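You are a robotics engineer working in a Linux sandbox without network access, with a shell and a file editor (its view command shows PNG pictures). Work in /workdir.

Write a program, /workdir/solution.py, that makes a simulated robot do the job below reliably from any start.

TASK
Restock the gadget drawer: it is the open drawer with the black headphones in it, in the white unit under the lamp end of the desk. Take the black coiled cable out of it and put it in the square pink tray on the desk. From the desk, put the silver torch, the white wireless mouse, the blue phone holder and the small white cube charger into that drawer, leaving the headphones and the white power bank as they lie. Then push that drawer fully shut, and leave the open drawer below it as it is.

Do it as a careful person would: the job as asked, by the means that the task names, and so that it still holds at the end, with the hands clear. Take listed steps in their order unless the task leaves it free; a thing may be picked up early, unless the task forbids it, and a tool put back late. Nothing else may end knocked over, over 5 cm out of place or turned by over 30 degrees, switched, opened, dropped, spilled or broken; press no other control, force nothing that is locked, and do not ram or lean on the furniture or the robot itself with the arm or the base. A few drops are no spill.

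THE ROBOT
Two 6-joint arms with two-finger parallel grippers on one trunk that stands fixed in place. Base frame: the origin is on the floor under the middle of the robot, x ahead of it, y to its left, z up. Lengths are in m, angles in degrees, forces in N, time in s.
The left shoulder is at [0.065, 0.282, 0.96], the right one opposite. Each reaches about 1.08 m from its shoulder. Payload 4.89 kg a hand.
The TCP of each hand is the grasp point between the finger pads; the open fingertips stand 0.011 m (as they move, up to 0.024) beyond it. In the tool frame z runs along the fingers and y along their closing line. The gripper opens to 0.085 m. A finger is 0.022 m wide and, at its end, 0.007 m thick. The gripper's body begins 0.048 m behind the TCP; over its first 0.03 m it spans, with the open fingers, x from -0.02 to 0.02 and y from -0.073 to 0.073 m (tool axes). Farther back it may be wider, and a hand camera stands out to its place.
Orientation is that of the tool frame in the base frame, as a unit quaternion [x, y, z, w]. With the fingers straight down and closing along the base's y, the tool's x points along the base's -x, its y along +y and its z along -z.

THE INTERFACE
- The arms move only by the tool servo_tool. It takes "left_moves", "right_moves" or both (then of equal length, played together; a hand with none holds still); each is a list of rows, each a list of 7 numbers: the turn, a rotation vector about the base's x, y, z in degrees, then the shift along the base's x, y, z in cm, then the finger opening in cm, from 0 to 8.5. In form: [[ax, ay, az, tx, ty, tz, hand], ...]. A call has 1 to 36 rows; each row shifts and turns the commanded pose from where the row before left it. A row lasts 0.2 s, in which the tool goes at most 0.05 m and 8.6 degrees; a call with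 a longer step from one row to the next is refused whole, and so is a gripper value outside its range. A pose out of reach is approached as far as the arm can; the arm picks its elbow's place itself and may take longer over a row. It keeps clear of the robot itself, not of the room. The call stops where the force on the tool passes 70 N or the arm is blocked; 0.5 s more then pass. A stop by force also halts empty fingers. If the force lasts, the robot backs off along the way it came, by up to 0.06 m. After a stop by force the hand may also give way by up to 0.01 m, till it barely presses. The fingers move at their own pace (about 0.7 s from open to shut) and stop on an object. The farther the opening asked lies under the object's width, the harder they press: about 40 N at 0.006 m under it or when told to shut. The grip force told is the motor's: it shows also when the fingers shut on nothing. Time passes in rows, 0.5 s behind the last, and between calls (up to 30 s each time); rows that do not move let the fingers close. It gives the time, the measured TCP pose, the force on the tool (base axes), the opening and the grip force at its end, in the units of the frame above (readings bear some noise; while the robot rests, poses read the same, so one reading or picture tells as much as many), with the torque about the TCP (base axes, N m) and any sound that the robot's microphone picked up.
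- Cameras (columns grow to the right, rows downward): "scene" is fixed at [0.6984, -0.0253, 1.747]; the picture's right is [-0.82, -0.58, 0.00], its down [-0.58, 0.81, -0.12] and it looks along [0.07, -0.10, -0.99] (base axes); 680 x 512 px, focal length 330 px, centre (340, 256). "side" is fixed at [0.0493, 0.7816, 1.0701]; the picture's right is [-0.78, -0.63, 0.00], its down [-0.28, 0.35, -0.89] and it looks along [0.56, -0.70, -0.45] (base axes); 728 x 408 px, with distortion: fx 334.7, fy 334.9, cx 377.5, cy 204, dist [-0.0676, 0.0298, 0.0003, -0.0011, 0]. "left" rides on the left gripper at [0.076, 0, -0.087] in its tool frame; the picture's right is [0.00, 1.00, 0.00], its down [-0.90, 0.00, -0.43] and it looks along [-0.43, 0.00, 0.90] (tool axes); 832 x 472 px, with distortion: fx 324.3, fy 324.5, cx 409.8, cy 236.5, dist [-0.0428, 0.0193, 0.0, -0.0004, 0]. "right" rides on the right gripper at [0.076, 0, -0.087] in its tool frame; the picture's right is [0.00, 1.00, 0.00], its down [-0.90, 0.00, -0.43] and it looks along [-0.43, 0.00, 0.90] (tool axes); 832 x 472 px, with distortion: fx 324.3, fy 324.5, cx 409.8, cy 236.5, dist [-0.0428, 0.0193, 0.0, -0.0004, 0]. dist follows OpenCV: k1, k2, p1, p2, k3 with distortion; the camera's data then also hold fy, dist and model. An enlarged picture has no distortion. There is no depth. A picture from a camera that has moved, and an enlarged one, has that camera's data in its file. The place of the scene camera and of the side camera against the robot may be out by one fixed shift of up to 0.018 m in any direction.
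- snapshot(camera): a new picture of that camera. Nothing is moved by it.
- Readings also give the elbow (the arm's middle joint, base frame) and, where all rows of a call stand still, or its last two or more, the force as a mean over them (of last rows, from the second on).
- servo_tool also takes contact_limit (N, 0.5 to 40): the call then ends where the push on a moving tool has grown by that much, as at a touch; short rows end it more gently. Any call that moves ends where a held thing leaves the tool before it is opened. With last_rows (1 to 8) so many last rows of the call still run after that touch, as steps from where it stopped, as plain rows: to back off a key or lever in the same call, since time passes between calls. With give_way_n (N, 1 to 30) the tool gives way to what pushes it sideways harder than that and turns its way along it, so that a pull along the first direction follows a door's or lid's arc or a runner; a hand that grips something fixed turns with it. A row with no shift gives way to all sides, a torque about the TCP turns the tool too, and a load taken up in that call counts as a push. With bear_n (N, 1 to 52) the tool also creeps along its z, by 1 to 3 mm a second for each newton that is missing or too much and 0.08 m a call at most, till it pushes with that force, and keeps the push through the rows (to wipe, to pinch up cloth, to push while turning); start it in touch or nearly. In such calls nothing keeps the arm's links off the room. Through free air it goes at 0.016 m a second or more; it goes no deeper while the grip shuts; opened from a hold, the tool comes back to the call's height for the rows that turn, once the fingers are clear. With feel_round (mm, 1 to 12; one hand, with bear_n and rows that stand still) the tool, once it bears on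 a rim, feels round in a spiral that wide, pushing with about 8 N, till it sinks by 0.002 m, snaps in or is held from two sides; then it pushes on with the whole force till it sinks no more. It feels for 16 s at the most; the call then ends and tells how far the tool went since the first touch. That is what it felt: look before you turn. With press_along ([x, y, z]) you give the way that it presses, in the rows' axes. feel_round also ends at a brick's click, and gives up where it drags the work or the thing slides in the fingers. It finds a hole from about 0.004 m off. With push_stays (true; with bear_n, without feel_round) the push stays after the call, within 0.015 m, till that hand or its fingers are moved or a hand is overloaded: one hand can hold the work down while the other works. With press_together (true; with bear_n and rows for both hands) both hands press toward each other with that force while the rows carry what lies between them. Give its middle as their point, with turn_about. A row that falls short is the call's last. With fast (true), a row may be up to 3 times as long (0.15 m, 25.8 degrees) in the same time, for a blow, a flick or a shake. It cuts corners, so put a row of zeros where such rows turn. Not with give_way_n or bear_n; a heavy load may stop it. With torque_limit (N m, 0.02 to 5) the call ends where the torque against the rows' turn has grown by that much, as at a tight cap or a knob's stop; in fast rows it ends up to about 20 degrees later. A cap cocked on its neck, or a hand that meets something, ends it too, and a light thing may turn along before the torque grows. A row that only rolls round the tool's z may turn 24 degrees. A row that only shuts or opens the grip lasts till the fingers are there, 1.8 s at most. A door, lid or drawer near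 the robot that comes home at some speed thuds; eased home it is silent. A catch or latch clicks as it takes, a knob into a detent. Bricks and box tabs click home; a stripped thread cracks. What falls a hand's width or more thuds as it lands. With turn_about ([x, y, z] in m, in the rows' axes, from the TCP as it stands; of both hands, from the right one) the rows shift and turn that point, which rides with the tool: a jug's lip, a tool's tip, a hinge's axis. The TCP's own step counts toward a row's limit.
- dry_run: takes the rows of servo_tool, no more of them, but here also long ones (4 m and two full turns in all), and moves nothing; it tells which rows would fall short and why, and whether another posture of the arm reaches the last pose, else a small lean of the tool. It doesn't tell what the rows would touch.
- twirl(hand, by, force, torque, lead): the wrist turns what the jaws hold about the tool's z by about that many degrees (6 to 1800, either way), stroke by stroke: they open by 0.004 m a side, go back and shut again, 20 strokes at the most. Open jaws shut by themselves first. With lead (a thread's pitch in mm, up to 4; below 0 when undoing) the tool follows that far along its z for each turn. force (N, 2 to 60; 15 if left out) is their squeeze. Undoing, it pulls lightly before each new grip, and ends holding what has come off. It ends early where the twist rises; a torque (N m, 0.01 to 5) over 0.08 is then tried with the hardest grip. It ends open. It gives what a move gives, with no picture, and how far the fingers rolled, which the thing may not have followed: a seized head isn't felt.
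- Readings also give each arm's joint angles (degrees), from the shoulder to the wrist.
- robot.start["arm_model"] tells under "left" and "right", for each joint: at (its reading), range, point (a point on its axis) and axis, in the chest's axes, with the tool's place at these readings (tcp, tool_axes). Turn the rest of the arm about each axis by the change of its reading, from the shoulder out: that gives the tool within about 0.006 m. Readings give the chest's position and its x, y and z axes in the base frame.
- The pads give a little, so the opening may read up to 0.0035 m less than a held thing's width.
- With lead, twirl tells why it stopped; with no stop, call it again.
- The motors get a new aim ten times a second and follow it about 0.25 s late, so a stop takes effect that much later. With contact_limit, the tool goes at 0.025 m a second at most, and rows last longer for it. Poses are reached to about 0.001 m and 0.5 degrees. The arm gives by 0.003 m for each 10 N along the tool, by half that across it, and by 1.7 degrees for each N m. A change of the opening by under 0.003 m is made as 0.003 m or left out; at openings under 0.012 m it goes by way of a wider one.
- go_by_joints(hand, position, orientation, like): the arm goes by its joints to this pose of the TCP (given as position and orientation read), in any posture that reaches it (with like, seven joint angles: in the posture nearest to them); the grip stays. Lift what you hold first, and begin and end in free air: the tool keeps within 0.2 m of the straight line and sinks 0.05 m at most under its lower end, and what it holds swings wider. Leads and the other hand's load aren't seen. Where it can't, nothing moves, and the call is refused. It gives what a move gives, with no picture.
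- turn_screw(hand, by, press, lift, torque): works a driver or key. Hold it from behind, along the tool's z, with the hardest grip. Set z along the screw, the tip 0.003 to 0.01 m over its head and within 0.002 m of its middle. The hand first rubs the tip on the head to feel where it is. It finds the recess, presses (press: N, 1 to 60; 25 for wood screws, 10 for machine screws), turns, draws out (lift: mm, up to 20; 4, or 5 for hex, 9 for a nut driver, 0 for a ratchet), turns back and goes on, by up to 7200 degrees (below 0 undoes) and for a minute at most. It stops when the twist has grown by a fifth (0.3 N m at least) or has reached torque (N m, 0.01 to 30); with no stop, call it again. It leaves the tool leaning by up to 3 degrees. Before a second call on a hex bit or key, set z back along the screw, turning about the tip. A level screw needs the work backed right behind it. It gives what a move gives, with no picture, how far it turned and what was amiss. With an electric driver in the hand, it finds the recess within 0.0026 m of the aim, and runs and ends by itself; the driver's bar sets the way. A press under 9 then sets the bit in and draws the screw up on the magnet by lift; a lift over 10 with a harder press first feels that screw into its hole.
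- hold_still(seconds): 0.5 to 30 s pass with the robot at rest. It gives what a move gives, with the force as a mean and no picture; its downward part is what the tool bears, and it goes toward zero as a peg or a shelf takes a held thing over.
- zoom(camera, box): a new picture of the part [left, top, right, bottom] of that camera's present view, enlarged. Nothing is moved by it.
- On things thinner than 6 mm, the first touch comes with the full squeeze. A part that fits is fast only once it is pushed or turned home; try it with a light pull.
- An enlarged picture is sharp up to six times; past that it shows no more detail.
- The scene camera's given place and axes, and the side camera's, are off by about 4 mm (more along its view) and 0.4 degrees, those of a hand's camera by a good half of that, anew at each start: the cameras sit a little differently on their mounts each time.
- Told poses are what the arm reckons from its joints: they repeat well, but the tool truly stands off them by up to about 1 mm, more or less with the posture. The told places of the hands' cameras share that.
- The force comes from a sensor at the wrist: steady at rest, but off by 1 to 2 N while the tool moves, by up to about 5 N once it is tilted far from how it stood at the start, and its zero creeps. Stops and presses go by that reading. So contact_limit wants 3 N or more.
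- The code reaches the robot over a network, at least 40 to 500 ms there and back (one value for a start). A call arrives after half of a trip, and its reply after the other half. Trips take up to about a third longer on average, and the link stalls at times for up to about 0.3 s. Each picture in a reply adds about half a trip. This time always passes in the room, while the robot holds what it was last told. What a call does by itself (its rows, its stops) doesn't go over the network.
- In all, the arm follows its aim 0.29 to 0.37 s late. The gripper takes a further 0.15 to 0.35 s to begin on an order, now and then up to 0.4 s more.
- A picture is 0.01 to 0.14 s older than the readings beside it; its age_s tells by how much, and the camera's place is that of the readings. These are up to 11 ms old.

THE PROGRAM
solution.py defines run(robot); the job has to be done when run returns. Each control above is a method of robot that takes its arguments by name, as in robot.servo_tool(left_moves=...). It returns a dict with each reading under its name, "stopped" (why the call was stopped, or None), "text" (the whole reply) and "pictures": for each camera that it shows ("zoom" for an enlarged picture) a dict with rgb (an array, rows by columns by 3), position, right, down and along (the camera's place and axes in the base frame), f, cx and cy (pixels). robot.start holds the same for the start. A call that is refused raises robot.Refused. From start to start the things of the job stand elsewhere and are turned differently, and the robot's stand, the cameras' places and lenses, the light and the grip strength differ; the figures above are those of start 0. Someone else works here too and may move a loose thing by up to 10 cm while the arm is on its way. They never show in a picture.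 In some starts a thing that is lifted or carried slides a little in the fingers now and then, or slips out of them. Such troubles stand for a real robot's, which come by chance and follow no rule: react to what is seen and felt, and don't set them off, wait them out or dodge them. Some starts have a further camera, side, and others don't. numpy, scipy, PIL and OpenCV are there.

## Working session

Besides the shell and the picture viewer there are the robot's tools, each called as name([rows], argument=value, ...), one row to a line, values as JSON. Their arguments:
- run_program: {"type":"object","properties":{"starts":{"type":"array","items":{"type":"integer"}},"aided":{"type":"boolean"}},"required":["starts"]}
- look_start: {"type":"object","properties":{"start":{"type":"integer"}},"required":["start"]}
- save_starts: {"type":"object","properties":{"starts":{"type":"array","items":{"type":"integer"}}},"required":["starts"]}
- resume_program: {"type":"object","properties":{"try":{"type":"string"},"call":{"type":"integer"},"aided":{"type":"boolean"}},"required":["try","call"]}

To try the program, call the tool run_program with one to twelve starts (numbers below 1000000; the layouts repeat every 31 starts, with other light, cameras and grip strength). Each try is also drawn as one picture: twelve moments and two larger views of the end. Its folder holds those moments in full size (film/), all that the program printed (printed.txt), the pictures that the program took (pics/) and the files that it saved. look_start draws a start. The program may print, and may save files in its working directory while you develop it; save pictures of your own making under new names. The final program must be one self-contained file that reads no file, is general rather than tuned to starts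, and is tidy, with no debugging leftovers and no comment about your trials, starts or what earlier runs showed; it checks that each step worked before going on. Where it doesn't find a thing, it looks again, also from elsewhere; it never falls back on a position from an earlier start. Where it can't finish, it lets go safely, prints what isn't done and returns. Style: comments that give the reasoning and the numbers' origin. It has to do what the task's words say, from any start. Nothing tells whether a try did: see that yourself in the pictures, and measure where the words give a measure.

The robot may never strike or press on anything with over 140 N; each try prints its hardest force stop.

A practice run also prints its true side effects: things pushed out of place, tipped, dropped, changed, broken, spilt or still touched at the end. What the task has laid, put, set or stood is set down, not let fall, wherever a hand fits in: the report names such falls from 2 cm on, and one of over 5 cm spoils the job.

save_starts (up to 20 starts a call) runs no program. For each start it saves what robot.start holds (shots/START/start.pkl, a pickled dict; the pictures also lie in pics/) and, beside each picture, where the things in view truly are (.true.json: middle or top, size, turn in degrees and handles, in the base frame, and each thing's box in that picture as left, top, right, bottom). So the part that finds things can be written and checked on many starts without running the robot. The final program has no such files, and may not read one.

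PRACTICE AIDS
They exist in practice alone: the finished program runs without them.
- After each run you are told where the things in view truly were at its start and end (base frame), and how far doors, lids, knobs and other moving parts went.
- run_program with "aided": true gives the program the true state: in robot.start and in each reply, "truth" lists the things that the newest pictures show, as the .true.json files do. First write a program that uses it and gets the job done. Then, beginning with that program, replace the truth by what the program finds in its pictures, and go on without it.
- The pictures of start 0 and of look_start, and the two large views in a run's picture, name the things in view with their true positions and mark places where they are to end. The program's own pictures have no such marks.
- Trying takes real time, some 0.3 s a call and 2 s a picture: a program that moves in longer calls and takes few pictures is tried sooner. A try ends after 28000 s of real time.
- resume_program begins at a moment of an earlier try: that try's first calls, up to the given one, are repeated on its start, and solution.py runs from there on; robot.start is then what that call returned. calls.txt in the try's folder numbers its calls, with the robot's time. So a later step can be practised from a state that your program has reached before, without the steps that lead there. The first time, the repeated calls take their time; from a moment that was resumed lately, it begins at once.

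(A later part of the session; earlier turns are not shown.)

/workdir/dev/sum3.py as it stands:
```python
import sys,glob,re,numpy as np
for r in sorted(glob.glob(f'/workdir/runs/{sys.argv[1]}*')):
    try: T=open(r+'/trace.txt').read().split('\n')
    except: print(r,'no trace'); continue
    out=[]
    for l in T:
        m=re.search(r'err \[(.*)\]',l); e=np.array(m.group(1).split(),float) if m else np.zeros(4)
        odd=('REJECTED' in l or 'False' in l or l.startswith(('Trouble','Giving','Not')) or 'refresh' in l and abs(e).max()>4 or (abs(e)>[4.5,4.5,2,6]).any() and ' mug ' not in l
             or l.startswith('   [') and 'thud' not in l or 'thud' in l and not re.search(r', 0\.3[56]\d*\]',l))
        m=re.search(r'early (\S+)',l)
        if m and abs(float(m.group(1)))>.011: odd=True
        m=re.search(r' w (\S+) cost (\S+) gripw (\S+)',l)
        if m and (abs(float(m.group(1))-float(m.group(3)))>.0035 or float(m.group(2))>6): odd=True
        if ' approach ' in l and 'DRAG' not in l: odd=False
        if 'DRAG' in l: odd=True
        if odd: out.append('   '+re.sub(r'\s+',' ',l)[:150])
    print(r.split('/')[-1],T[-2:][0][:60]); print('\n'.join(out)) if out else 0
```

run_program(starts=[0,3,4,5,6,9,12,14,15,21,27,28], aided=true)

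```text
start 0: the program ran to its end; ended at 415 s after 231 calls; force stops 0; side effects: desk mouse was dropped, not set down; white wireless mouse was let fall 47 cm into its place; picture: runs/043_start0/film.png
truly, at the start (base frame, m): coiled cable middle [0.413, 0.305, 0.294], turned -104.0 degrees; pink tray top [0.875, -0.07, 0.737], turned -90.0 degrees; torch middle [0.834, -0.46, 0.756], turned 18.0 degrees; inside of the left unit middle drawer top [0.625, 0.25, 0.287], turned -90.0 degrees; white wireless mouse middle [0.976, -0.226, 0.751], turned 101.0 degrees; blue phone holder middle [0.863, 0.039, 0.745], turned 4.0 degrees; small white charger middle [0.949, 0.114, 0.747], turned 153.0 degrees; left unit middle drawer middle [0.608, 0.25, 0.331], slid to 0.41 (shut 0.0, open 0.42); sticky notes middle [0.84, 0.33, 0.739], turned -82.0 degrees; lid middle [0.99, 0.36, 0.944], turned -90.0 degrees; marker pen middle [0.87, 0.19, 0.743], turned -20.0 degrees; water bottle middle [0.99, 0.36, 0.84], turned -90.0 degrees; pink tray middle [0.875, -0.07, 0.749], turned -90.0 degrees; mug middle [1.05, 0.25, 0.781], turned 50.0 degrees
truly, at the end (base frame, m): coiled cable middle [0.865, -0.073, 0.745], turned 35.0 degrees; pink tray top [0.875, -0.07, 0.737], turned -90.0 degrees; torch middle [0.885, 0.315, 0.309], turned -1.0 degrees; white wireless mouse middle [1.111, 0.284, 0.306], turned 30.0 degrees; blue phone holder middle [0.88, 0.251, 0.298], turned 0.0 degrees; small white charger middle [0.995, 0.189, 0.3], turned 179.0 degrees; left unit middle drawer middle [1.018, 0.25, 0.331], slid to -0.0 (shut 0.0, open 0.42)
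truly, parts that move: left unit middle drawer slides from 0 (shut) to 420 (open) mm: 410 at the start, -0 to 410.1 on the way, -0 at the end; wireless mouse scroll wheel turns from 0 (shut) to 360 (open) degrees: 0 at the start, -4.6 to 0.3 on the way, -4.6 at the end; tester key slides from 0 (shut) to 2 (open) mm: -0 at the start, -0 to -0 on the way, -0 at the end; battery charger switch slides from 0 (shut) to 12 (open) mm: 0 at the start, 0 to 0 on the way, 0 at the end; left unit second drawer slides from 0 (shut) to 420 (open) mm: 401.3 at the start, 401.3 to 401.3 on the way, 401.3 at the end; waste bin bail turns from 0 (shut) to 120 (open) degrees: -0 at the start, -0 to -0 on the way, -0 at the end; left unit top drawer slides from 0 (shut) to 420 (open) mm: 0 at the start, 0 to 0 on the way, 0 at the end; left unit fourth drawer slides from 0 (shut) to 420 (open) mm: 0 at the start, 0 to 0 on the way, 0 at the end
Trouble: the white wireless mouse slipped out of the fingers
Trouble: neither arm can take the white wireless mouse where it lies
Trouble: neither arm can take the white wireless mouse where it lies
Trouble: neither arm can take the white wireless mouse where it lies
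Trouble: neither arm can take the white wireless mouse where it lies
Trouble: neither arm can take the white wireless mouse where it lies
Trouble: neither arm can take the white wireless mouse where it lies
Trouble: neither arm can take the white wireless mouse where it lies
Trouble: neither arm can take the white wireless mouse where it lies
Not done: the white wireless mouse fell into the drawer and was not laid anew

start 3: the program ran to its end; ended at 491 s after 234 calls; force stops 0; side effects: desk mouse was dropped, not set down; white wireless mouse was let fall 49 cm into its place; picture: runs/043_start3/film.png
truly, at the start (base frame, m): coiled cable middle [0.48, 0.39, 0.294], turned 152.0 degrees; pink tray top [0.825, -0.02, 0.737], turned -90.0 degrees; torch middle [0.766, -0.235, 0.756], turned 104.0 degrees; inside of the left unit middle drawer top [0.575, 0.3, 0.287], turned -90.0 degrees; white wireless mouse middle [0.907, -0.341, 0.751], turned -74.0 degrees; blue phone holder middle [0.733, 0.123, 0.745], turned 131.0 degrees; small white charger middle [0.94, -0.046, 0.747], turned 51.0 degrees; left unit middle drawer middle [0.558, 0.3, 0.331], slid to 0.41 (shut 0.0, open 0.42); pink tray middle [0.825, -0.02, 0.749], turned -90.0 degrees; sticky notes middle [0.79, 0.38, 0.739], turned -82.0 degrees
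truly, at the end (base frame, m): coiled cable middle [0.815, -0.039, 0.745], turned -13.0 degrees; pink tray top [0.825, -0.02, 0.737], turned -90.0 degrees; torch middle [0.829, 0.369, 0.309], turned 0.0 degrees; white wireless mouse middle [1.081, 0.319, 0.304], turned 100.0 degrees; blue phone holder middle [0.839, 0.307, 0.298], turned -92.0 degrees; small white charger middle [0.941, 0.287, 0.3], turned 90.0 degrees; left unit middle drawer middle [0.968, 0.3, 0.331], slid to 0.0 (shut 0.0, open 0.42)
truly, parts that move: left unit middle drawer slides from 0 (shut) to 420 (open) mm: 410 at the start, -0 to 410 on the way, 0 at the end; wireless mouse scroll wheel turns from 0 (shut) to 360 (open) degrees: 0 at the start, -11.2 to 0 on the way, -11.2 at the end; tester key slides from 0 (shut) to 2 (open) mm: -0 at the start, -0 to -0 on the way, -0 at the end; battery charger switch slides from 0 (shut) to 12 (open) mm: 0 at the start, 0 to 0 on the way, 0 at the end; left unit second drawer slides from 0 (shut) to 420 (open) mm: 401.3 at the start, 401.3 to 401.3 on the way, 401.3 at the end; lavalier microphone box lid turns from 0 (shut) to 170 (open) degrees: -0 at the start, -0 to -0 on the way, -0 at the end; waste bin bail turns from 0 (shut) to 120 (open) degrees: -0 at the start, -0 to -0 on the way, -0 at the end; left unit top drawer slides from 0 (shut) to 420 (open) mm: 0 at the start, 0 to 0 on the way, 0 at the end
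Trouble: the white wireless mouse slipped out of the fingers
Trouble: neither arm can take the white wireless mouse where it lies
Trouble: neither arm can take the white wireless mouse where it lies
Trouble: neither arm can take the white wireless mouse where it lies
Trouble: neither arm can take the white wireless mouse where it lies
Trouble: neither arm can take the white wireless mouse where it lies
Trouble: neither arm can take the white wireless mouse where it lies
Trouble: neither arm can take the white wireless mouse where it lies
Trouble: neither arm can take the white wireless mouse where it lies
Not done: the white wireless mouse fell into the drawer and was not laid anew

start 4: the program ran to its end; ended at 602 s after 364 calls; force stops 0; side effects: desk mouse was dropped, not set down; picture: runs/043_start4/film.png
truly, at the start (base frame, m): coiled cable middle [0.521, 0.337, 0.294], turned -91.0 degrees; pink tray top [0.875, -0.07, 0.737], turned -90.0 degrees; torch middle [0.899, -0.464, 0.756], turned 129.0 degrees; inside of the left unit middle drawer top [0.625, 0.25, 0.287], turned -90.0 degrees; white wireless mouse middle [0.793, -0.297, 0.751], turned 75.0 degrees; blue phone holder middle [0.811, 0.105, 0.745], turned -123.0 degrees; small white charger middle [0.947, 0.064, 0.747], turned -171.0 degrees; left unit middle drawer middle [0.608, 0.25, 0.331], slid to 0.41 (shut 0.0, open 0.42); wireless mouse scroll wheel middle [0.8, -0.271, 0.756], turned to 0.0 degrees (shut 0.0, open 360.0); sticky notes middle [0.84, 0.33, 0.739], turned -82.0 degrees; lid middle [0.99, 0.36, 0.944], turned -90.0 degrees; marker pen middle [0.87, 0.19, 0.743], turned -20.0 degrees; pink tray middle [0.875, -0.07, 0.749], turned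 -90.0 degrees; water bottle middle [0.99, 0.36, 0.84], turned -90.0 degrees; mug middle [1.05, 0.25, 0.781], turned 50.0 degrees
truly, at the end (base frame, m): coiled cable middle [0.879, -0.064, 0.745], turned 154.0 degrees; pink tray top [0.875, -0.07, 0.737], turned -90.0 degrees; torch middle [0.458, 0.297, 0.309], turned -90.0 degrees; inside of the left unit middle drawer top [0.625, 0.25, 0.287], turned -90.0 degrees; white wireless mouse middle [0.749, 0.297, 0.305], turned 146.0 degrees; blue phone holder middle [0.596, 0.153, 0.298], turned -90.0 degrees; small white charger middle [0.637, 0.292, 0.3], turned -90.0 degrees; left unit middle drawer middle [0.608, 0.25, 0.331], slid to 0.4099 (shut 0.0, open 0.42)
truly, parts that move: left unit middle drawer slides from 0 (shut) to 420 (open) mm: 410 at the start, 409.9 to 410 on the way, 409.9 at the end; wireless mouse scroll wheel turns from 0 (shut) to 360 (open) degrees: 0 at the start, -2.1 to 0 on the way, -2.1 at the end; tester key slides from 0 (shut) to 2 (open) mm: -0 at the start, -0 to -0 on the way, -0 at the end; battery charger switch slides from 0 (shut) to 12 (open) mm: 0 at the start, 0 to 0 on the way, 0 at the end; left unit second drawer slides from 0 (shut) to 420 (open) mm: 401.3 at the start, 401.3 to 401.3 on the way, 401.3 at the end; waste bin bail turns from 0 (shut) to 120 (open) degrees: -0 at the start, -0 to -0 on the way, -0 at the end; left unit top drawer slides from 0 (shut) to 420 (open) mm: 0 at the start, 0 to 0 on the way, 0 at the end; left unit fourth drawer slides from 0 (shut) to 420 (open) mm: 0 at the start, 0 to 0 on the way, 0 at the end
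Trouble: the white wireless mouse slipped out of the fingers
Trouble: the white wireless mouse was not found
Trouble: the white wireless mouse was not found
Not done: the white wireless mouse is not in the drawer; the drawer is not shut

start 5: the program ran to its end; ended at 377 s after 209 calls; force stops 0; side effects: desk mouse was dropped, not set down; white wireless mouse was let fall 44 cm into its place; picture: runs/043_start5/film.png
truly, at the start (base frame, m): coiled cable middle [0.418, 0.279, 0.294], turned 5.0 degrees; pink tray top [0.825, -0.12, 0.737], turned -90.0 degrees; torch middle [0.824, -0.438, 0.756], turned -38.0 degrees; inside of the left unit middle drawer top [0.575, 0.2, 0.287], turned -90.0 degrees; white wireless mouse middle [0.765, -0.25, 0.751], turned -90.0 degrees; blue phone holder middle [0.742, -0.004, 0.745], turned -151.0 degrees; small white charger middle [0.868, 0.003, 0.747], turned 166.0 degrees; left unit middle drawer middle [0.558, 0.2, 0.331], slid to 0.41 (shut 0.0, open 0.42); wireless mouse scroll wheel middle [0.765, -0.277, 0.756], turned to 0.0 degrees (shut 0.0, open 360.0); sticky notes middle [0.79, 0.28, 0.739], turned -82.0 degrees; marker pen middle [0.82, 0.14, 0.743], turned -20.0 degrees; pink tray middle [0.825, -0.12, 0.749], turned -90.0 degrees; lid middle [0.94, 0.31, 0.944], turned -90.0 degrees; water bottle middle [0.94, 0.31, 0.84], turned -90.0 degrees
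truly, at the end (base frame, m): coiled cable middle [0.83, -0.133, 0.745], turned -162.0 degrees; pink tray top [0.825, -0.12, 0.737], turned -90.0 degrees; torch middle [0.855, 0.261, 0.309], turned -176.0 degrees; white wireless mouse middle [0.781, 0.307, 0.303], turned -6.0 degrees; blue phone holder middle [0.839, 0.205, 0.298], turned -180.0 degrees; small white charger middle [0.955, 0.133, 0.3], turned -180.0 degrees; left unit middle drawer middle [0.968, 0.2, 0.331], slid to -0.0 (shut 0.0, open 0.42)
truly, parts that move: left unit middle drawer slides from 0 (shut) to 420 (open) mm: 410 at the start, -0 to 410 on the way, -0 at the end; wireless mouse scroll wheel turns from 0 (shut) to 360 (open) degrees: 0 at the start, 0 to 0 on the way, 0 at the end; tester key slides from 0 (shut) to 2 (open) mm: -0 at the start, -0 to -0 on the way, -0 at the end; battery charger switch slides from 0 (shut) to 12 (open) mm: 0 at the start, 0 to 0 on the way, 0 at the end; watch band box lid turns from 0 (shut) to 170 (open) degrees: -0 at the start, -0 to -0 on the way, -0 at the end; left unit second drawer slides from 0 (shut) to 420 (open) mm: 401.3 at the start, 401.3 to 401.3 on the way, 401.3 at the end; left unit top drawer slides from 0 (shut) to 420 (open) mm: 0 at the start, 0 to 0 on the way, 0 at the end; left unit fourth drawer slides from 0 (shut) to 420 (open) mm: 0 at the start, 0 to 0 on the way, 0 at the end
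Trouble: the white wireless mouse slipped out of the fingers
Trouble: neither arm can take the white wireless mouse where it lies
Trouble: neither arm can take the white wireless mouse where it lies
Trouble: neither arm can take the white wireless mouse where it lies
Trouble: neither arm can take the white wireless mouse where it lies
Trouble: neither arm can take the white wireless mouse where it lies
Trouble: neither arm can take the white wireless mouse where it lies
Trouble: neither arm can take the white wireless mouse where it lies
Trouble: neither arm can take the white wireless mouse where it lies
Not done: the white wireless mouse fell into the drawer and was not laid anew

start 6: the program ran to its end; ended at 921 s after 483 calls; force stops 0; side effects: desk mouse was dropped, not set down; white wireless mouse was let fall 40 cm into its place; picture: runs/043_start6/film.png
truly, at the start (base frame, m): coiled cable middle [0.467, 0.357, 0.294], turned 42.0 degrees; pink tray top [0.825, -0.02, 0.737], turned -90.0 degrees; torch middle [0.934, -0.193, 0.756], turned -96.0 degrees; inside of the left unit middle drawer top [0.575, 0.3, 0.287], turned -90.0 degrees; white wireless mouse middle [0.765, -0.15, 0.751], turned -90.0 degrees; blue phone holder middle [0.78, 0.141, 0.745], turned 4.0 degrees; small white charger middle [0.956, 0.095, 0.747], turned -2.0 degrees; left unit middle drawer middle [0.558, 0.3, 0.331], slid to 0.41 (shut 0.0, open 0.42); wireless mouse scroll wheel middle [0.765, -0.177, 0.756], turned to 0.0 degrees (shut 0.0, open 360.0); sticky notes middle [0.79, 0.38, 0.739], turned -82.0 degrees; lid middle [0.94, 0.41, 0.944], turned -90.0 degrees; pink tray middle [0.825, -0.02, 0.749], turned -90.0 degrees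; water bottle middle [0.94, 0.41, 0.84], turned -90.0 degrees; marker pen middle [0.82, 0.24, 0.743], turned -20.0 degrees
truly, at the end (base frame, m): coiled cable middle [0.82, -0.02, 0.745], turned -32.0 degrees; pink tray top [0.825, -0.02, 0.737], turned -90.0 degrees; torch middle [0.429, 0.367, 0.309], turned 176.0 degrees; inside of the left unit middle drawer top [0.575, 0.3, 0.287], turned -90.0 degrees; white wireless mouse middle [0.331, 0.323, 0.312], turned 114.0 degrees; blue phone holder middle [0.416, 0.303, 0.298], turned 90.0 degrees; small white charger middle [0.522, 0.237, 0.3], turned 0.0 degrees; left unit middle drawer middle [0.558, 0.3, 0.331], slid to 0.4097 (shut 0.0, open 0.42)
truly, parts that move: left unit middle drawer slides from 0 (shut) to 420 (open) mm: 410 at the start, 409.7 to 410 on the way, 409.7 at the end; wireless mouse scroll wheel turns from 0 (shut) to 360 (open) degrees: 0 at the start, -102.3 to 0 on the way, -102.3 at the end; tester key slides from 0 (shut) to 2 (open) mm: -0 at the start, -0 to -0 on the way, -0 at the end; battery charger switch slides from 0 (shut) to 12 (open) mm: 0 at the start, 0 to 0 on the way, 0 at the end; watch band box lid turns from 0 (shut) to 170 (open) degrees: -0 at the start, -0 to -0 on the way, -0 at the end; left unit second drawer slides from 0 (shut) to 420 (open) mm: 401.3 at the start, 401.3 to 401.3 on the way, 401.3 at the end; left unit top drawer slides from 0 (shut) to 420 (open) mm: 0 at the start, 0 to 0 on the way, 0 at the end; waste bin bail turns from 0 (shut) to 120 (open) degrees: -0 at the start, -0 to -0 on the way, -0 at the end
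Trouble: the white wireless mouse slipped out of the fingers
Trouble: neither arm can take the white wireless mouse where it lies
Trouble: the white wireless mouse was not found
Trouble: the white wireless mouse was not found
Not done: the white wireless mouse is not in the drawer; the drawer is not shut

start 9: the program ran to its end; ended at 969 s after 457 calls; force stops 0; side effects: desk mouse was dropped, not set down; white wireless mouse was let fall 47 cm into its place; picture: runs/043_start9/film.png
truly, at the start (base frame, m): coiled cable middle [0.491, 0.274, 0.294], turned -108.0 degrees; pink tray top [0.875, -0.12, 0.737], turned -90.0 degrees; torch middle [0.857, -0.478, 0.756], turned -118.0 degrees; inside of the left unit middle drawer top [0.625, 0.2, 0.287], turned -90.0 degrees; white wireless mouse middle [0.899, -0.316, 0.751], turned 34.0 degrees; blue phone holder middle [0.877, 0.06, 0.745], turned -178.0 degrees; small white charger middle [0.995, -0.148, 0.747], turned -105.0 degrees; left unit middle drawer middle [0.608, 0.2, 0.331], slid to 0.41 (shut 0.0, open 0.42); sticky notes middle [0.84, 0.28, 0.739], turned -82.0 degrees; lid middle [0.99, 0.31, 0.944], turned -90.0 degrees; pink tray middle [0.875, -0.12, 0.749], turned -90.0 degrees; wireless mouse scroll wheel middle [0.921, -0.301, 0.756], turned to 0.0 degrees (shut 0.0, open 360.0); marker pen middle [0.87, 0.14, 0.743], turned -20.0 degrees; water bottle middle [0.99, 0.31, 0.84], turned -90.0 degrees
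truly, at the end (base frame, m): coiled cable middle [0.878, -0.121, 0.745], turned 142.0 degrees; pink tray top [0.875, -0.12, 0.737], turned -90.0 degrees; torch middle [0.472, 0.264, 0.309], turned 179.0 degrees; inside of the left unit middle drawer top [0.626, 0.2, 0.287], turned -90.0 degrees; white wireless mouse middle [0.382, 0.203, 0.312], turned -63.0 degrees; blue phone holder middle [0.464, 0.204, 0.298], turned 90.0 degrees; small white charger middle [0.572, 0.138, 0.3], turned -180.0 degrees; left unit middle drawer middle [0.608, 0.2, 0.331], slid to 0.4095 (shut 0.0, open 0.42)
truly, parts that move: left unit middle drawer slides from 0 (shut) to 420 (open) mm: 410 at the start, 409.5 to 410 on the way, 409.5 at the end; wireless mouse scroll wheel turns from 0 (shut) to 360 (open) degrees: 0 at the start, 0 to 0.8 on the way, 0.8 at the end; tester key slides from 0 (shut) to 2 (open) mm: -0 at the start, -0 to -0 on the way, -0 at the end; battery charger switch slides from 0 (shut) to 12 (open) mm: 0 at the start, 0 to 0 on the way, 0 at the end; left unit second drawer slides from 0 (shut) to 420 (open) mm: 401.3 at the start, 401.3 to 401.3 on the way, 401.3 at the end; lavalier microphone box lid turns from 0 (shut) to 170 (open) degrees: -0 at the start, -0 to -0 on the way, -0 at the end; waste bin bail turns from 0 (shut) to 120 (open) degrees: -0 at the start, -0 to -0 on the way, -0 at the end; left unit top drawer slides from 0 (shut) to 420 (open) mm: 0 at the start, 0 to 0 on the way, 0 at the end
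Trouble: the white wireless mouse slipped out of the fingers
Trouble: the fingers did not close on the white wireless mouse as they should
Trouble: the white wireless mouse was not found
Trouble: the white wireless mouse was not found
Not done: the white wireless mouse is not in the drawer; the drawer is not shut

start 12: the program ran to its end; ended at 486 s after 259 calls; force stops 0; side effects: none; picture: runs/043_start12/film.png
truly, at the start (base frame, m): coiled cable middle [0.374, 0.239, 0.294], turned -139.0 degrees; pink tray top [0.825, -0.12, 0.737], turned -90.0 degrees; torch middle [0.756, -0.565, 0.756], turned -129.0 degrees; inside of the left unit middle drawer top [0.575, 0.2, 0.287], turned -90.0 degrees; white wireless mouse middle [0.778, -0.378, 0.751], turned 21.0 degrees; blue phone holder middle [0.79, 0.049, 0.745], turned 109.0 degrees; small white charger middle [0.929, 0.056, 0.747], turned 163.0 degrees; left unit middle drawer middle [0.558, 0.2, 0.331], slid to 0.41 (shut 0.0, open 0.42); lid middle [0.94, 0.31, 0.944], turned -90.0 degrees; pink tray middle [0.825, -0.12, 0.749], turned -90.0 degrees; sticky notes middle [0.79, 0.28, 0.739], turned -82.0 degrees; wireless mouse scroll wheel middle [0.803, -0.369, 0.756], turned to 0.0 degrees (shut 0.0, open 360.0); water bottle middle [0.94, 0.31, 0.84], turned -90.0 degrees; marker pen middle [0.82, 0.14, 0.743], turned -20.0 degrees
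truly, at the end (base frame, m): coiled cable middle [0.823, -0.118, 0.745], turned -37.0 degrees; pink tray top [0.825, -0.12, 0.737], turned -90.0 degrees; torch middle [0.866, 0.271, 0.309], turned 4.0 degrees; white wireless mouse middle [0.864, 0.21, 0.303], turned -179.0 degrees; blue phone holder middle [0.986, 0.226, 0.298], turned -180.0 degrees; small white charger middle [0.946, 0.135, 0.3], turned -180.0 degrees; left unit middle drawer middle [0.968, 0.2, 0.331], slid to -0.0 (shut 0.0, open 0.42)
truly, parts that move: left unit middle drawer slides from 0 (shut) to 420 (open) mm: 410 at the start, -0 to 410 on the way, -0 at the end; wireless mouse scroll wheel turns from 0 (shut) to 360 (open) degrees: 0 at the start, -5.7 to 0.4 on the way, -4.1 at the end; tester key slides from 0 (shut) to 2 (open) mm: -0 at the start, -0 to -0 on the way, -0 at the end; battery charger switch slides from 0 (shut) to 12 (open) mm: 0 at the start, 0 to 0 on the way, 0 at the end; left unit top drawer slides from 0 (shut) to 420 (open) mm: 0 at the start, 0 to 0 on the way, 0 at the end; left unit second drawer slides from 0 (shut) to 420 (open) mm: 401.3 at the start, 401.3 to 401.3 on the way, 401.3 at the end; lavalier microphone box lid turns from 0 (shut) to 170 (open) degrees: -0 at the start, -0 to -0 on the way, -0 at the end; waste bin bail turns from 0 (shut) to 120 (open) degrees: -0 at the start, -0 to -0 on the way, -0 at the end
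Trouble: the silver torch slipped out of the fingers
Trouble: the white wireless mouse slipped out of the fingers
The drawer is restocked and shut.

start 14: the program ran to its end; ended at 887 s after 431 calls; force stops 0; side effects: desk mouse was dropped, not set down; white wireless mouse was let fall 48 cm into its place; picture: runs/043_start14/film.png
truly, at the start (base frame, m): coiled cable middle [0.463, 0.367, 0.294], turned 32.0 degrees; pink tray top [0.825, -0.02, 0.737], turned -90.0 degrees; torch middle [0.837, -0.464, 0.756], turned -33.0 degrees; inside of the left unit middle drawer top [0.575, 0.3, 0.287], turned -90.0 degrees; white wireless mouse middle [0.782, -0.188, 0.751], turned 67.0 degrees; blue phone holder middle [0.819, 0.157, 0.745], turned -41.0 degrees; small white charger middle [0.712, 0.262, 0.747], turned -126.0 degrees; left unit middle drawer middle [0.558, 0.3, 0.331], slid to 0.41 (shut 0.0, open 0.42); lid middle [0.94, 0.41, 0.944], turned -90.0 degrees; sticky notes middle [0.79, 0.38, 0.739], turned -82.0 degrees; wireless mouse scroll wheel middle [0.792, -0.163, 0.756], turned to 0.0 degrees (shut 0.0, open 360.0); marker pen middle [0.82, 0.24, 0.743], turned -20.0 degrees; water bottle middle [0.94, 0.41, 0.84], turned -90.0 degrees; pink tray middle [0.825, -0.02, 0.749], turned -90.0 degrees
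truly, at the end (base frame, m): coiled cable middle [0.818, -0.015, 0.745], turned 6.0 degrees; pink tray top [0.825, -0.02, 0.737], turned -90.0 degrees; torch middle [0.421, 0.366, 0.309], turned -1.0 degrees; inside of the left unit middle drawer top [0.575, 0.3, 0.287], turned -90.0 degrees; white wireless mouse middle [0.784, 0.387, 0.303], turned 64.0 degrees; blue phone holder middle [0.413, 0.305, 0.298], turned 90.0 degrees; small white charger middle [0.528, 0.286, 0.3], turned 180.0 degrees; left unit middle drawer middle [0.558, 0.3, 0.331], slid to 0.4096 (shut 0.0, open 0.42)
truly, parts that move: left unit middle drawer slides from 0 (shut) to 420 (open) mm: 410 at the start, 409.6 to 410 on the way, 409.6 at the end; wireless mouse scroll wheel turns from 0 (shut) to 360 (open) degrees: 0 at the start, 0 to 0 on the way, -0 at the end; tester key slides from 0 (shut) to 2 (open) mm: -0 at the start, -0 to -0 on the way, -0 at the end; battery charger switch slides from 0 (shut) to 12 (open) mm: 0 at the start, 0 to 0 on the way, 0 at the end; left unit second drawer slides from 0 (shut) to 420 (open) mm: 401.3 at the start, 401.3 to 401.3 on the way, 401.3 at the end; left unit top drawer slides from 0 (shut) to 420 (open) mm: 0 at the start, 0 to 0 on the way, 0 at the end; waste bin bail turns from 0 (shut) to 120 (open) degrees: -0 at the start, -0 to -0 on the way, -0 at the end; left unit fourth drawer slides from 0 (shut) to 420 (open) mm: 0 at the start, 0 to 0 on the way, 0 at the end
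Trouble: the white wireless mouse slipped out of the fingers
Trouble: the white wireless mouse was not found
Trouble: the white wireless mouse was not found
Not done: the white wireless mouse is not in the drawer; the drawer is not shut

start 15: the program ran to its end; ended at 432 s after 200 calls; force stops 0; side effects: none; picture: runs/043_start15/film.png
truly, at the start (base frame, m): coiled cable middle [0.424, 0.295, 0.294], turned -147.0 degrees; pink tray top [0.825, -0.12, 0.737], turned -90.0 degrees; torch middle [0.798, -0.293, 0.756], turned 35.0 degrees; inside of the left unit middle drawer top [0.575, 0.2, 0.287], turned -90.0 degrees; white wireless mouse middle [0.722, -0.454, 0.751], turned 80.0 degrees; blue phone holder middle [0.752, 0.023, 0.745], turned 20.0 degrees; small white charger middle [0.713, -0.067, 0.747], turned 106.0 degrees; left unit middle drawer middle [0.558, 0.2, 0.331], slid to 0.41 (shut 0.0, open 0.42); wireless mouse scroll wheel middle [0.727, -0.428, 0.756], turned to 0.0 degrees (shut 0.0, open 360.0); sticky notes middle [0.79, 0.28, 0.739], turned -82.0 degrees; pink tray middle [0.825, -0.12, 0.749], turned -90.0 degrees; lid middle [0.94, 0.31, 0.944], turned -90.0 degrees; marker pen middle [0.82, 0.14, 0.743], turned -20.0 degrees; water bottle middle [0.94, 0.31, 0.84], turned -90.0 degrees
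truly, at the end (base frame, m): coiled cable middle [0.831, -0.105, 0.745], turned 162.0 degrees; pink tray top [0.825, -0.12, 0.737], turned -90.0 degrees; torch middle [0.85, 0.265, 0.309], turned -1.0 degrees; white wireless mouse middle [0.964, 0.202, 0.303], turned 8.0 degrees; blue phone holder middle [0.842, 0.201, 0.298], turned -90.0 degrees; small white charger middle [0.945, 0.134, 0.3], turned 180.0 degrees; left unit middle drawer middle [0.968, 0.2, 0.331], slid to 0.0 (shut 0.0, open 0.42)
truly, parts that move: left unit middle drawer slides from 0 (shut) to 420 (open) mm: 410 at the start, -0 to 410 on the way, 0 at the end; wireless mouse scroll wheel turns from 0 (shut) to 360 (open) degrees: 0 at the start, -35.8 to 0 on the way, -35.8 at the end; tester key slides from 0 (shut) to 2 (open) mm: -0 at the start, -0 to -0 on the way, -0 at the end; battery charger switch slides from 0 (shut) to 12 (open) mm: 0 at the start, 0 to 0 on the way, 0 at the end; left unit second drawer slides from 0 (shut) to 420 (open) mm: 401.3 at the start, 401.3 to 401.3 on the way, 401.3 at the end; waste bin bail turns from 0 (shut) to 120 (open) degrees: -0 at the start, -0 to -0 on the way, -0 at the end; left unit top drawer slides from 0 (shut) to 420 (open) mm: 0 at the start, 0 to 0 on the way, 0 at the end; left unit fourth drawer slides from 0 (shut) to 420 (open) mm: 0 at the start, 0 to 0 on the way, 0 at the end
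Trouble: the white wireless mouse slipped out of the fingers
The drawer is restocked and shut.

start 21: the program ran to its end; ended at 492 s after 255 calls; force stops 0; side effects: desk mouse was dropped, not set down; white wireless mouse was let fall 45 cm into its place; picture: runs/043_start21/film.png
truly, at the start (base frame, m): coiled cable middle [0.485, 0.263, 0.294], turned -68.0 degrees; pink tray top [0.875, -0.12, 0.737], turned -90.0 degrees; torch middle [0.902, -0.537, 0.756], turned 22.0 degrees; inside of the left unit middle drawer top [0.625, 0.2, 0.287], turned -90.0 degrees; white wireless mouse middle [0.89, -0.343, 0.751], turned -119.0 degrees; blue phone holder middle [0.765, -0.005, 0.745], turned -45.0 degrees; small white charger middle [0.999, -0.011, 0.747], turned -155.0 degrees; left unit middle drawer middle [0.608, 0.2, 0.331], slid to 0.41 (shut 0.0, open 0.42); lid middle [0.99, 0.31, 0.944], turned -90.0 degrees; sticky notes middle [0.84, 0.28, 0.739], turned -82.0 degrees; water bottle middle [0.99, 0.31, 0.84], turned -90.0 degrees; wireless mouse scroll wheel middle [0.877, -0.367, 0.756], turned to 0.0 degrees (shut 0.0, open 360.0); pink tray middle [0.875, -0.12, 0.749], turned -90.0 degrees; marker pen middle [0.87, 0.14, 0.743], turned -20.0 degrees
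truly, at the end (base frame, m): coiled cable middle [0.881, -0.125, 0.745], turned 150.0 degrees; pink tray top [0.875, -0.12, 0.737], turned -90.0 degrees; torch middle [0.879, 0.27, 0.309], turned 5.0 degrees; white wireless mouse middle [0.995, 0.202, 0.303], turned 2.0 degrees; blue phone holder middle [0.876, 0.204, 0.298], turned -90.0 degrees; small white charger middle [0.997, 0.093, 0.3], turned -89.0 degrees; left unit middle drawer middle [1.018, 0.2, 0.331], slid to -0.0 (shut 0.0, open 0.42)
truly, parts that move: left unit middle drawer slides from 0 (shut) to 420 (open) mm: 410 at the start, -0 to 410 on the way, -0 at the end; wireless mouse scroll wheel turns from 0 (shut) to 360 (open) degrees: 0 at the start, -7.4 to 0 on the way, -7.4 at the end; tester key slides from 0 (shut) to 2 (open) mm: -0 at the start, -0 to -0 on the way, -0 at the end; battery charger switch slides from 0 (shut) to 12 (open) mm: 0 at the start, 0 to 0 on the way, 0 at the end; left unit second drawer slides from 0 (shut) to 420 (open) mm: 401.3 at the start, 401.3 to 401.3 on the way, 401.3 at the end; waste bin bail turns from 0 (shut) to 120 (open) degrees: -0 at the start, -0 to -0 on the way, -0 at the end; left unit top drawer slides from 0 (shut) to 420 (open) mm: 0 at the start, 0 to 0 on the way, 0 at the end; left unit fourth drawer slides from 0 (shut) to 420 (open) mm: 0 at the start, 0 to 0 on the way, 0 at the end
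Trouble: the white wireless mouse slipped out of the fingers
The drawer is restocked and shut.

start 27: the program ran to its end; ended at 434 s after 181 calls; force stops 0; side effects: desk mouse was dropped, not set down; white wireless mouse was let fall 38 cm into its place; picture: runs/043_start27/film.png
truly, at the start (base frame, m): coiled cable middle [0.518, 0.321, 0.294], turned -96.0 degrees; pink tray top [0.875, -0.07, 0.737], turned -90.0 degrees; torch middle [0.81, -0.386, 0.756], turned -18.0 degrees; inside of the left unit middle drawer top [0.625, 0.25, 0.287], turned -90.0 degrees; white wireless mouse middle [0.848, -0.221, 0.751], turned -51.0 degrees; blue phone holder middle [0.992, 0.067, 0.745], turned -69.0 degrees; small white charger middle [0.813, 0.08, 0.747], turned -72.0 degrees; left unit middle drawer middle [0.608, 0.25, 0.331], slid to 0.41 (shut 0.0, open 0.42); sticky notes middle [0.84, 0.33, 0.739], turned -82.0 degrees; lid middle [0.99, 0.36, 0.944], turned -90.0 degrees; marker pen middle [0.87, 0.19, 0.743], turned -20.0 degrees; water bottle middle [0.99, 0.36, 0.84], turned -90.0 degrees
truly, at the end (base frame, m): coiled cable middle [0.877, -0.065, 0.745], turned 154.0 degrees; pink tray top [0.875, -0.07, 0.737], turned -90.0 degrees; torch middle [0.887, 0.336, 0.304], turned 27.0 degrees; white wireless mouse middle [1.0, 0.248, 0.304], turned 1.0 degrees; blue phone holder middle [0.885, 0.256, 0.298], turned 2.0 degrees; small white charger middle [0.994, 0.178, 0.3], turned 1.0 degrees; left unit middle drawer middle [1.018, 0.25, 0.331], slid to -0.0 (shut 0.0, open 0.42)
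truly, parts that move: left unit middle drawer slides from 0 (shut) to 420 (open) mm: 410 at the start, -0 to 410 on the way, -0 at the end; wireless mouse scroll wheel turns from 0 (shut) to 360 (open) degrees: 0 at the start, 0 to 0.7 on the way, 0.7 at the end; tester key slides from 0 (shut) to 2 (open) mm: -0 at the start, -0 to -0 on the way, -0 at the end; battery charger switch slides from 0 (shut) to 12 (open) mm: 0 at the start, 0 to 0 on the way, 0 at the end; left unit second drawer slides from 0 (shut) to 420 (open) mm: 401.3 at the start, 401.3 to 401.3 on the way, 401.3 at the end; waste bin bail turns from 0 (shut) to 120 (open) degrees: -0 at the start, -0 to -0 on the way, -0 at the end; left unit top drawer slides from 0 (shut) to 420 (open) mm: 0 at the start, 0 to 0 on the way, 0 at the end; left unit fourth drawer slides from 0 (shut) to 420 (open) mm: 0 at the start, 0 to 0 on the way, 0 at the end
Trouble: the white wireless mouse slipped out of the fingers
The drawer is restocked and shut.

start 28: the program ran to its end; ended at 1043 s after 541 calls; force stops 0; side effects: none; picture: runs/043_start28/film.png
truly, at the start (base frame, m): coiled cable middle [0.481, 0.266, 0.294], turned -180.0 degrees; pink tray top [0.875, -0.12, 0.737], turned -90.0 degrees; torch middle [0.864, -0.45, 0.756], turned 112.0 degrees; inside of the left unit middle drawer top [0.625, 0.2, 0.287], turned -90.0 degrees; white wireless mouse middle [0.815, -0.25, 0.751], turned -90.0 degrees; blue phone holder middle [0.79, -0.003, 0.745], turned -136.0 degrees; small white charger middle [0.951, 0.03, 0.747], turned 61.0 degrees; left unit middle drawer middle [0.608, 0.2, 0.331], slid to 0.41 (shut 0.0, open 0.42); wireless mouse scroll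 wheel middle [0.815, -0.277, 0.756], turned to 0.0 degrees (shut 0.0, open 360.0); sticky notes middle [0.84, 0.28, 0.739], turned -82.0 degrees; pink tray middle [0.875, -0.12, 0.749], turned -90.0 degrees
truly, at the end (base frame, m): coiled cable middle [0.867, -0.118, 0.745], turned 23.0 degrees; pink tray top [0.875, -0.12, 0.737], turned -90.0 degrees; torch middle [0.472, 0.264, 0.309], turned 179.0 degrees; inside of the left unit middle drawer top [0.626, 0.2, 0.287], turned -90.0 degrees; white wireless mouse middle [0.814, 0.018, 0.751], turned 39.0 degrees; blue phone holder middle [0.459, 0.207, 0.298], turned -178.0 degrees; small white charger middle [0.574, 0.173, 0.3], turned 90.0 degrees; left unit middle drawer middle [0.609, 0.2, 0.331], slid to 0.4094 (shut 0.0, open 0.42)
truly, parts that move: left unit middle drawer slides from 0 (shut) to 420 (open) mm: 410 at the start, 409.4 to 410 on the way, 409.4 at the end; wireless mouse scroll wheel turns from 0 (shut) to 360 (open) degrees: 0 at the start, -0.2 to 0.1 on the way, -0.2 at the end; tester key slides from 0 (shut) to 2 (open) mm: -0 at the start, -0 to -0 on the way, -0 at the end; battery charger switch slides from 0 (shut) to 12 (open) mm: 0 at the start, 0 to 0 on the way, 0 at the end; left unit second drawer slides from 0 (shut) to 420 (open) mm: 401.3 at the start, 401.3 to 401.3 on the way, 401.3 at the end; waste bin bail turns from 0 (shut) to 120 (open) degrees: -0 at the start, -0 to -0 on the way, -0 at the end; left unit top drawer slides from 0 (shut) to 420 (open) mm: 0 at the start, 0 to 0 on the way, 0 at the end; left unit fourth drawer slides from 0 (shut) to 420 (open) mm: 0 at the start, 0 to 0 on the way, 0 at the end
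Trouble: the white wireless mouse slipped out of the fingers
Trouble: the white wireless mouse slipped out of the fingers
Trouble: the white wireless mouse was not found
Trouble: the small white cube charger slipped out of the fingers
Trouble: the small white cube charger is not where it was
Not done: the white wireless mouse is not in the drawer; the drawer is not shut
```

```bash
cd /workdir; cp dev/bak6/solution_final_042.py solution.py; cmp solution.py runs/042_start204/solution.py && echo "solution.py = the build of run 042"; python3 dev/sum3.py 043_start28 | cut -c1-170; python3 dev/sum3.py 043_start21 | cut -c1-170; python3 dev/sum3.py 043_start27 | cut -c1-170
```

```text
solution.py = the build of run 042
043_start28 Not done: the white wireless mouse is not in the drawer; the
    note survey bottle [0.989 0.305 0.734 3.581] 0.94 ok err [-1.3 -4.7 0. -0.4]
    [103] t=210.1 right at [0.8238, -0.1955, 0.8146] F [-0.3, 0.4, 0.2] w 0.0467 | stopped in row 5 (right hand): the held thing left the tool; the comma
   Trouble: the white wireless mouse slipped out of the fingers
    [136] t=269.4 right at [0.8281, -0.0052, 0.8144] F [-0.1, -0.4, 0.2] w 0.0467 | stopped in row 15 (right hand): the held thing left the tool; the com
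   Trouble: the white wireless mouse slipped out of the fingers
    note survey mouse [ 0.829 -0.014 0.734 194.361] 0.11 REJECTED err [ 4.8 2.1 4. -2.6]
    note survey mouse [ 0.455 0.208 0.287 183.586] 0.23 REJECTED err [-369.5 223.6 -443. -13.4]
    note inspect mouse [ 0.446 0.201 0.287 187.67 ] 0.23 REJECTED err [-378.5 216.6 -443. -9.3]
    note inspect mouse [0.685 0.096 0.287 5.113] 0.20 REJECTED err [-139.4 111.7 -443. 168.1]
    note survey mouse [ 0.827 -0.015 0.734 192.302] 0.15 REJECTED err [ 2.8 1.1 4. -4.7]
    note survey mouse [ 0.687 0.301 0.287 178.473] 0.26 REJECTED err [-137.2 317.3 -443. -18.5]
    note inspect mouse [ 0.684 0.306 0.287 169.208] 0.20 REJECTED err [-140.1 322.4 -443. -27.8]
    note inspect mouse [ 0.507 0.312 0.287 184.615] 0.30 REJECTED err [-316.6 327.7 -443. -12.4]
    note survey mouse [ 0.864 -0.02 0.734 193.365] 0.11 REJECTED err [39.7 -3.5 4. -3.6]
    note survey mouse [0.661 0.092 0.287 4.118] 0.30 REJECTED err [-163.1 108.2 -443. 167.1]
    note inspect mouse [ 0.711 0.094 0.287 192.817] 0.22 REJECTED err [-112.6 109.9 -443. -4.2]
    note inspect mouse [0.662 0.312 0.287 6.143] 0.16 REJECTED err [-162.3 327.7 -443. 169.1]
   Trouble: the white wireless mouse was not found
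   [252] t=475.9 take holder left stance [0.775 0.005 0.766] [-64. -21. 14.] open 0.083 w 0.059 cost 11.0 gripw 0.0621
    [272] t=516.2 left at [0.8234, 0.0899, 0.7905] F [-0.3, -0.5, -0.5] w 0.0321 | stopped in row 7 (left hand): the held thing left the tool; the comman
   Trouble: the small white cube charger slipped out of the fingers
    note update charger [ 0.847 -0.005 0.734 141.28 ] 0.33 REJECTED err [ -7.7 -62.9 0. 61.3]
   Trouble: the small white cube charger is not where it was
    note survey mouse [ 0.829 -0.014 0.734 194.395] 0.26 REJECTED err [ 5.3 2.2 4. -2.6]
    note inspect mouse [ 0.829 -0.014 0.734 191.239] 0.47 ok err [ 5.3 1.6 4. -5.8]
    note update mouse [ 0.827 -0.016 0.734 196.901] 0.48 ok err [ 3.2 0.1 4. -0.1]
   [368] t=690.1 still_there mouse False
    note update mouse [ 0.827 -0.01 0.734 204.073] 0.49 ok err [2.8 6.2 4. 7.1]
   [377] t=705.2 take mouse right stance [ 0.842 -0.002 0.758] [24. 7. -0.] open 0.071 w 0.06 cost 10.7 gripw 0.0613
   Not done: the white wireless mouse is not in the drawer; the drawer is not shut
043_start21 The drawer is restocked and shut.
    note survey charger [ 0.995 -0.012 0.734 204.097] 0.48 REJECTED err [-4.1 -0.9 0. -0.9]
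    [126] t=232.7 left at [0.6259, 0.1736, 0.79] F [0.9, -1.0, -0.5] w 0.0756 | None ['heard: thud, thud']
   Trouble: the white wireless mouse slipped out of the fingers
    note survey mouse [ 0.571 0.206 0.287 225.141] 0.98 ok err [-4.5 -0.5 11. -0.9]
    note update mouse [ 0.574 0.204 0.287 228.677] 0.89 ok err [-2. -2.5 11. 2.7]
   [138] t=249.5 approach mouse left stance [0.585 0.216 0.344] [409. 0. 0.] open 0.016 w 0.016 cost 12.6 gripw 0.0156 DRAG [0. 0.]
    note update mouse [ 0.581 0.197 0.287 244.598] 0.90 ok err [ 4.5 -4.5 14. 0.6]
    note update mouse [ 0.582 0.205 0.287 57.992] 0.73 ok err [ 5. 3.5 14. 174. ]
    note update mouse [ 0.578 0.197 0.287 249.298] 0.90 ok err [ 1.5 -4.6 14. 5.3]
    note update mouse [ 0.581 0.205 0.287 238.456] 0.62 ok err [ 4. 3.5 14. -5.5]
   [155] t=285.4 approach mouse left stance [0.589 0.219 0.344] [238. 0. 0.] open 0.016 w 0.016 cost 12.1 gripw 0.0163 DRAG [0. 0.]
    note update mouse [ 0.586 0.2 0.287 268.722] 0.89 ok err [ 4.5 -0.5 14. 1.7]
    note update mouse [ 0.586 0.206 0.287 266.663] 0.76 ok err [ 4. 5.5 14. -0.3]
    note confirm mouse [0.581 0.203 0.287 1.773] 0.87 ok err [-1.5 1. 14. -0.2]
    note update charger [ 0.985 -0.015 0.734 13.542] 0.54 ok err [-14.1 -3.9 0. 168.5]
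    note confirm charger [ 0.816 0.005 0.734 60.229] 0.55 ok err [ -8.2 -15.1 0. 179.2]
043_start27 The drawer is restocked and shut.
    [102] t=230.9 left at [0.5696, 0.2405, 0.7036] F [0.9, -0.9, 1.0] w 0.0752 | None ['heard: thud']
   Trouble: the white wireless mouse slipped out of the fingers
    note survey mouse [ 0.568 0.251 0.287 239.485] 0.62 ok err [-5. 2. 0. -1.5]
    note refresh torch [ 0.469 0.333 0.287 31.525] 0.63 ok err [ 2. -4. 17. 3.5]
   [137] t=311.2 take holder left stance [0.981 0.066 0.762] [-159. -35. 7.] open 0.083 w 0.059 cost 6.5 gripw 0.0608
```

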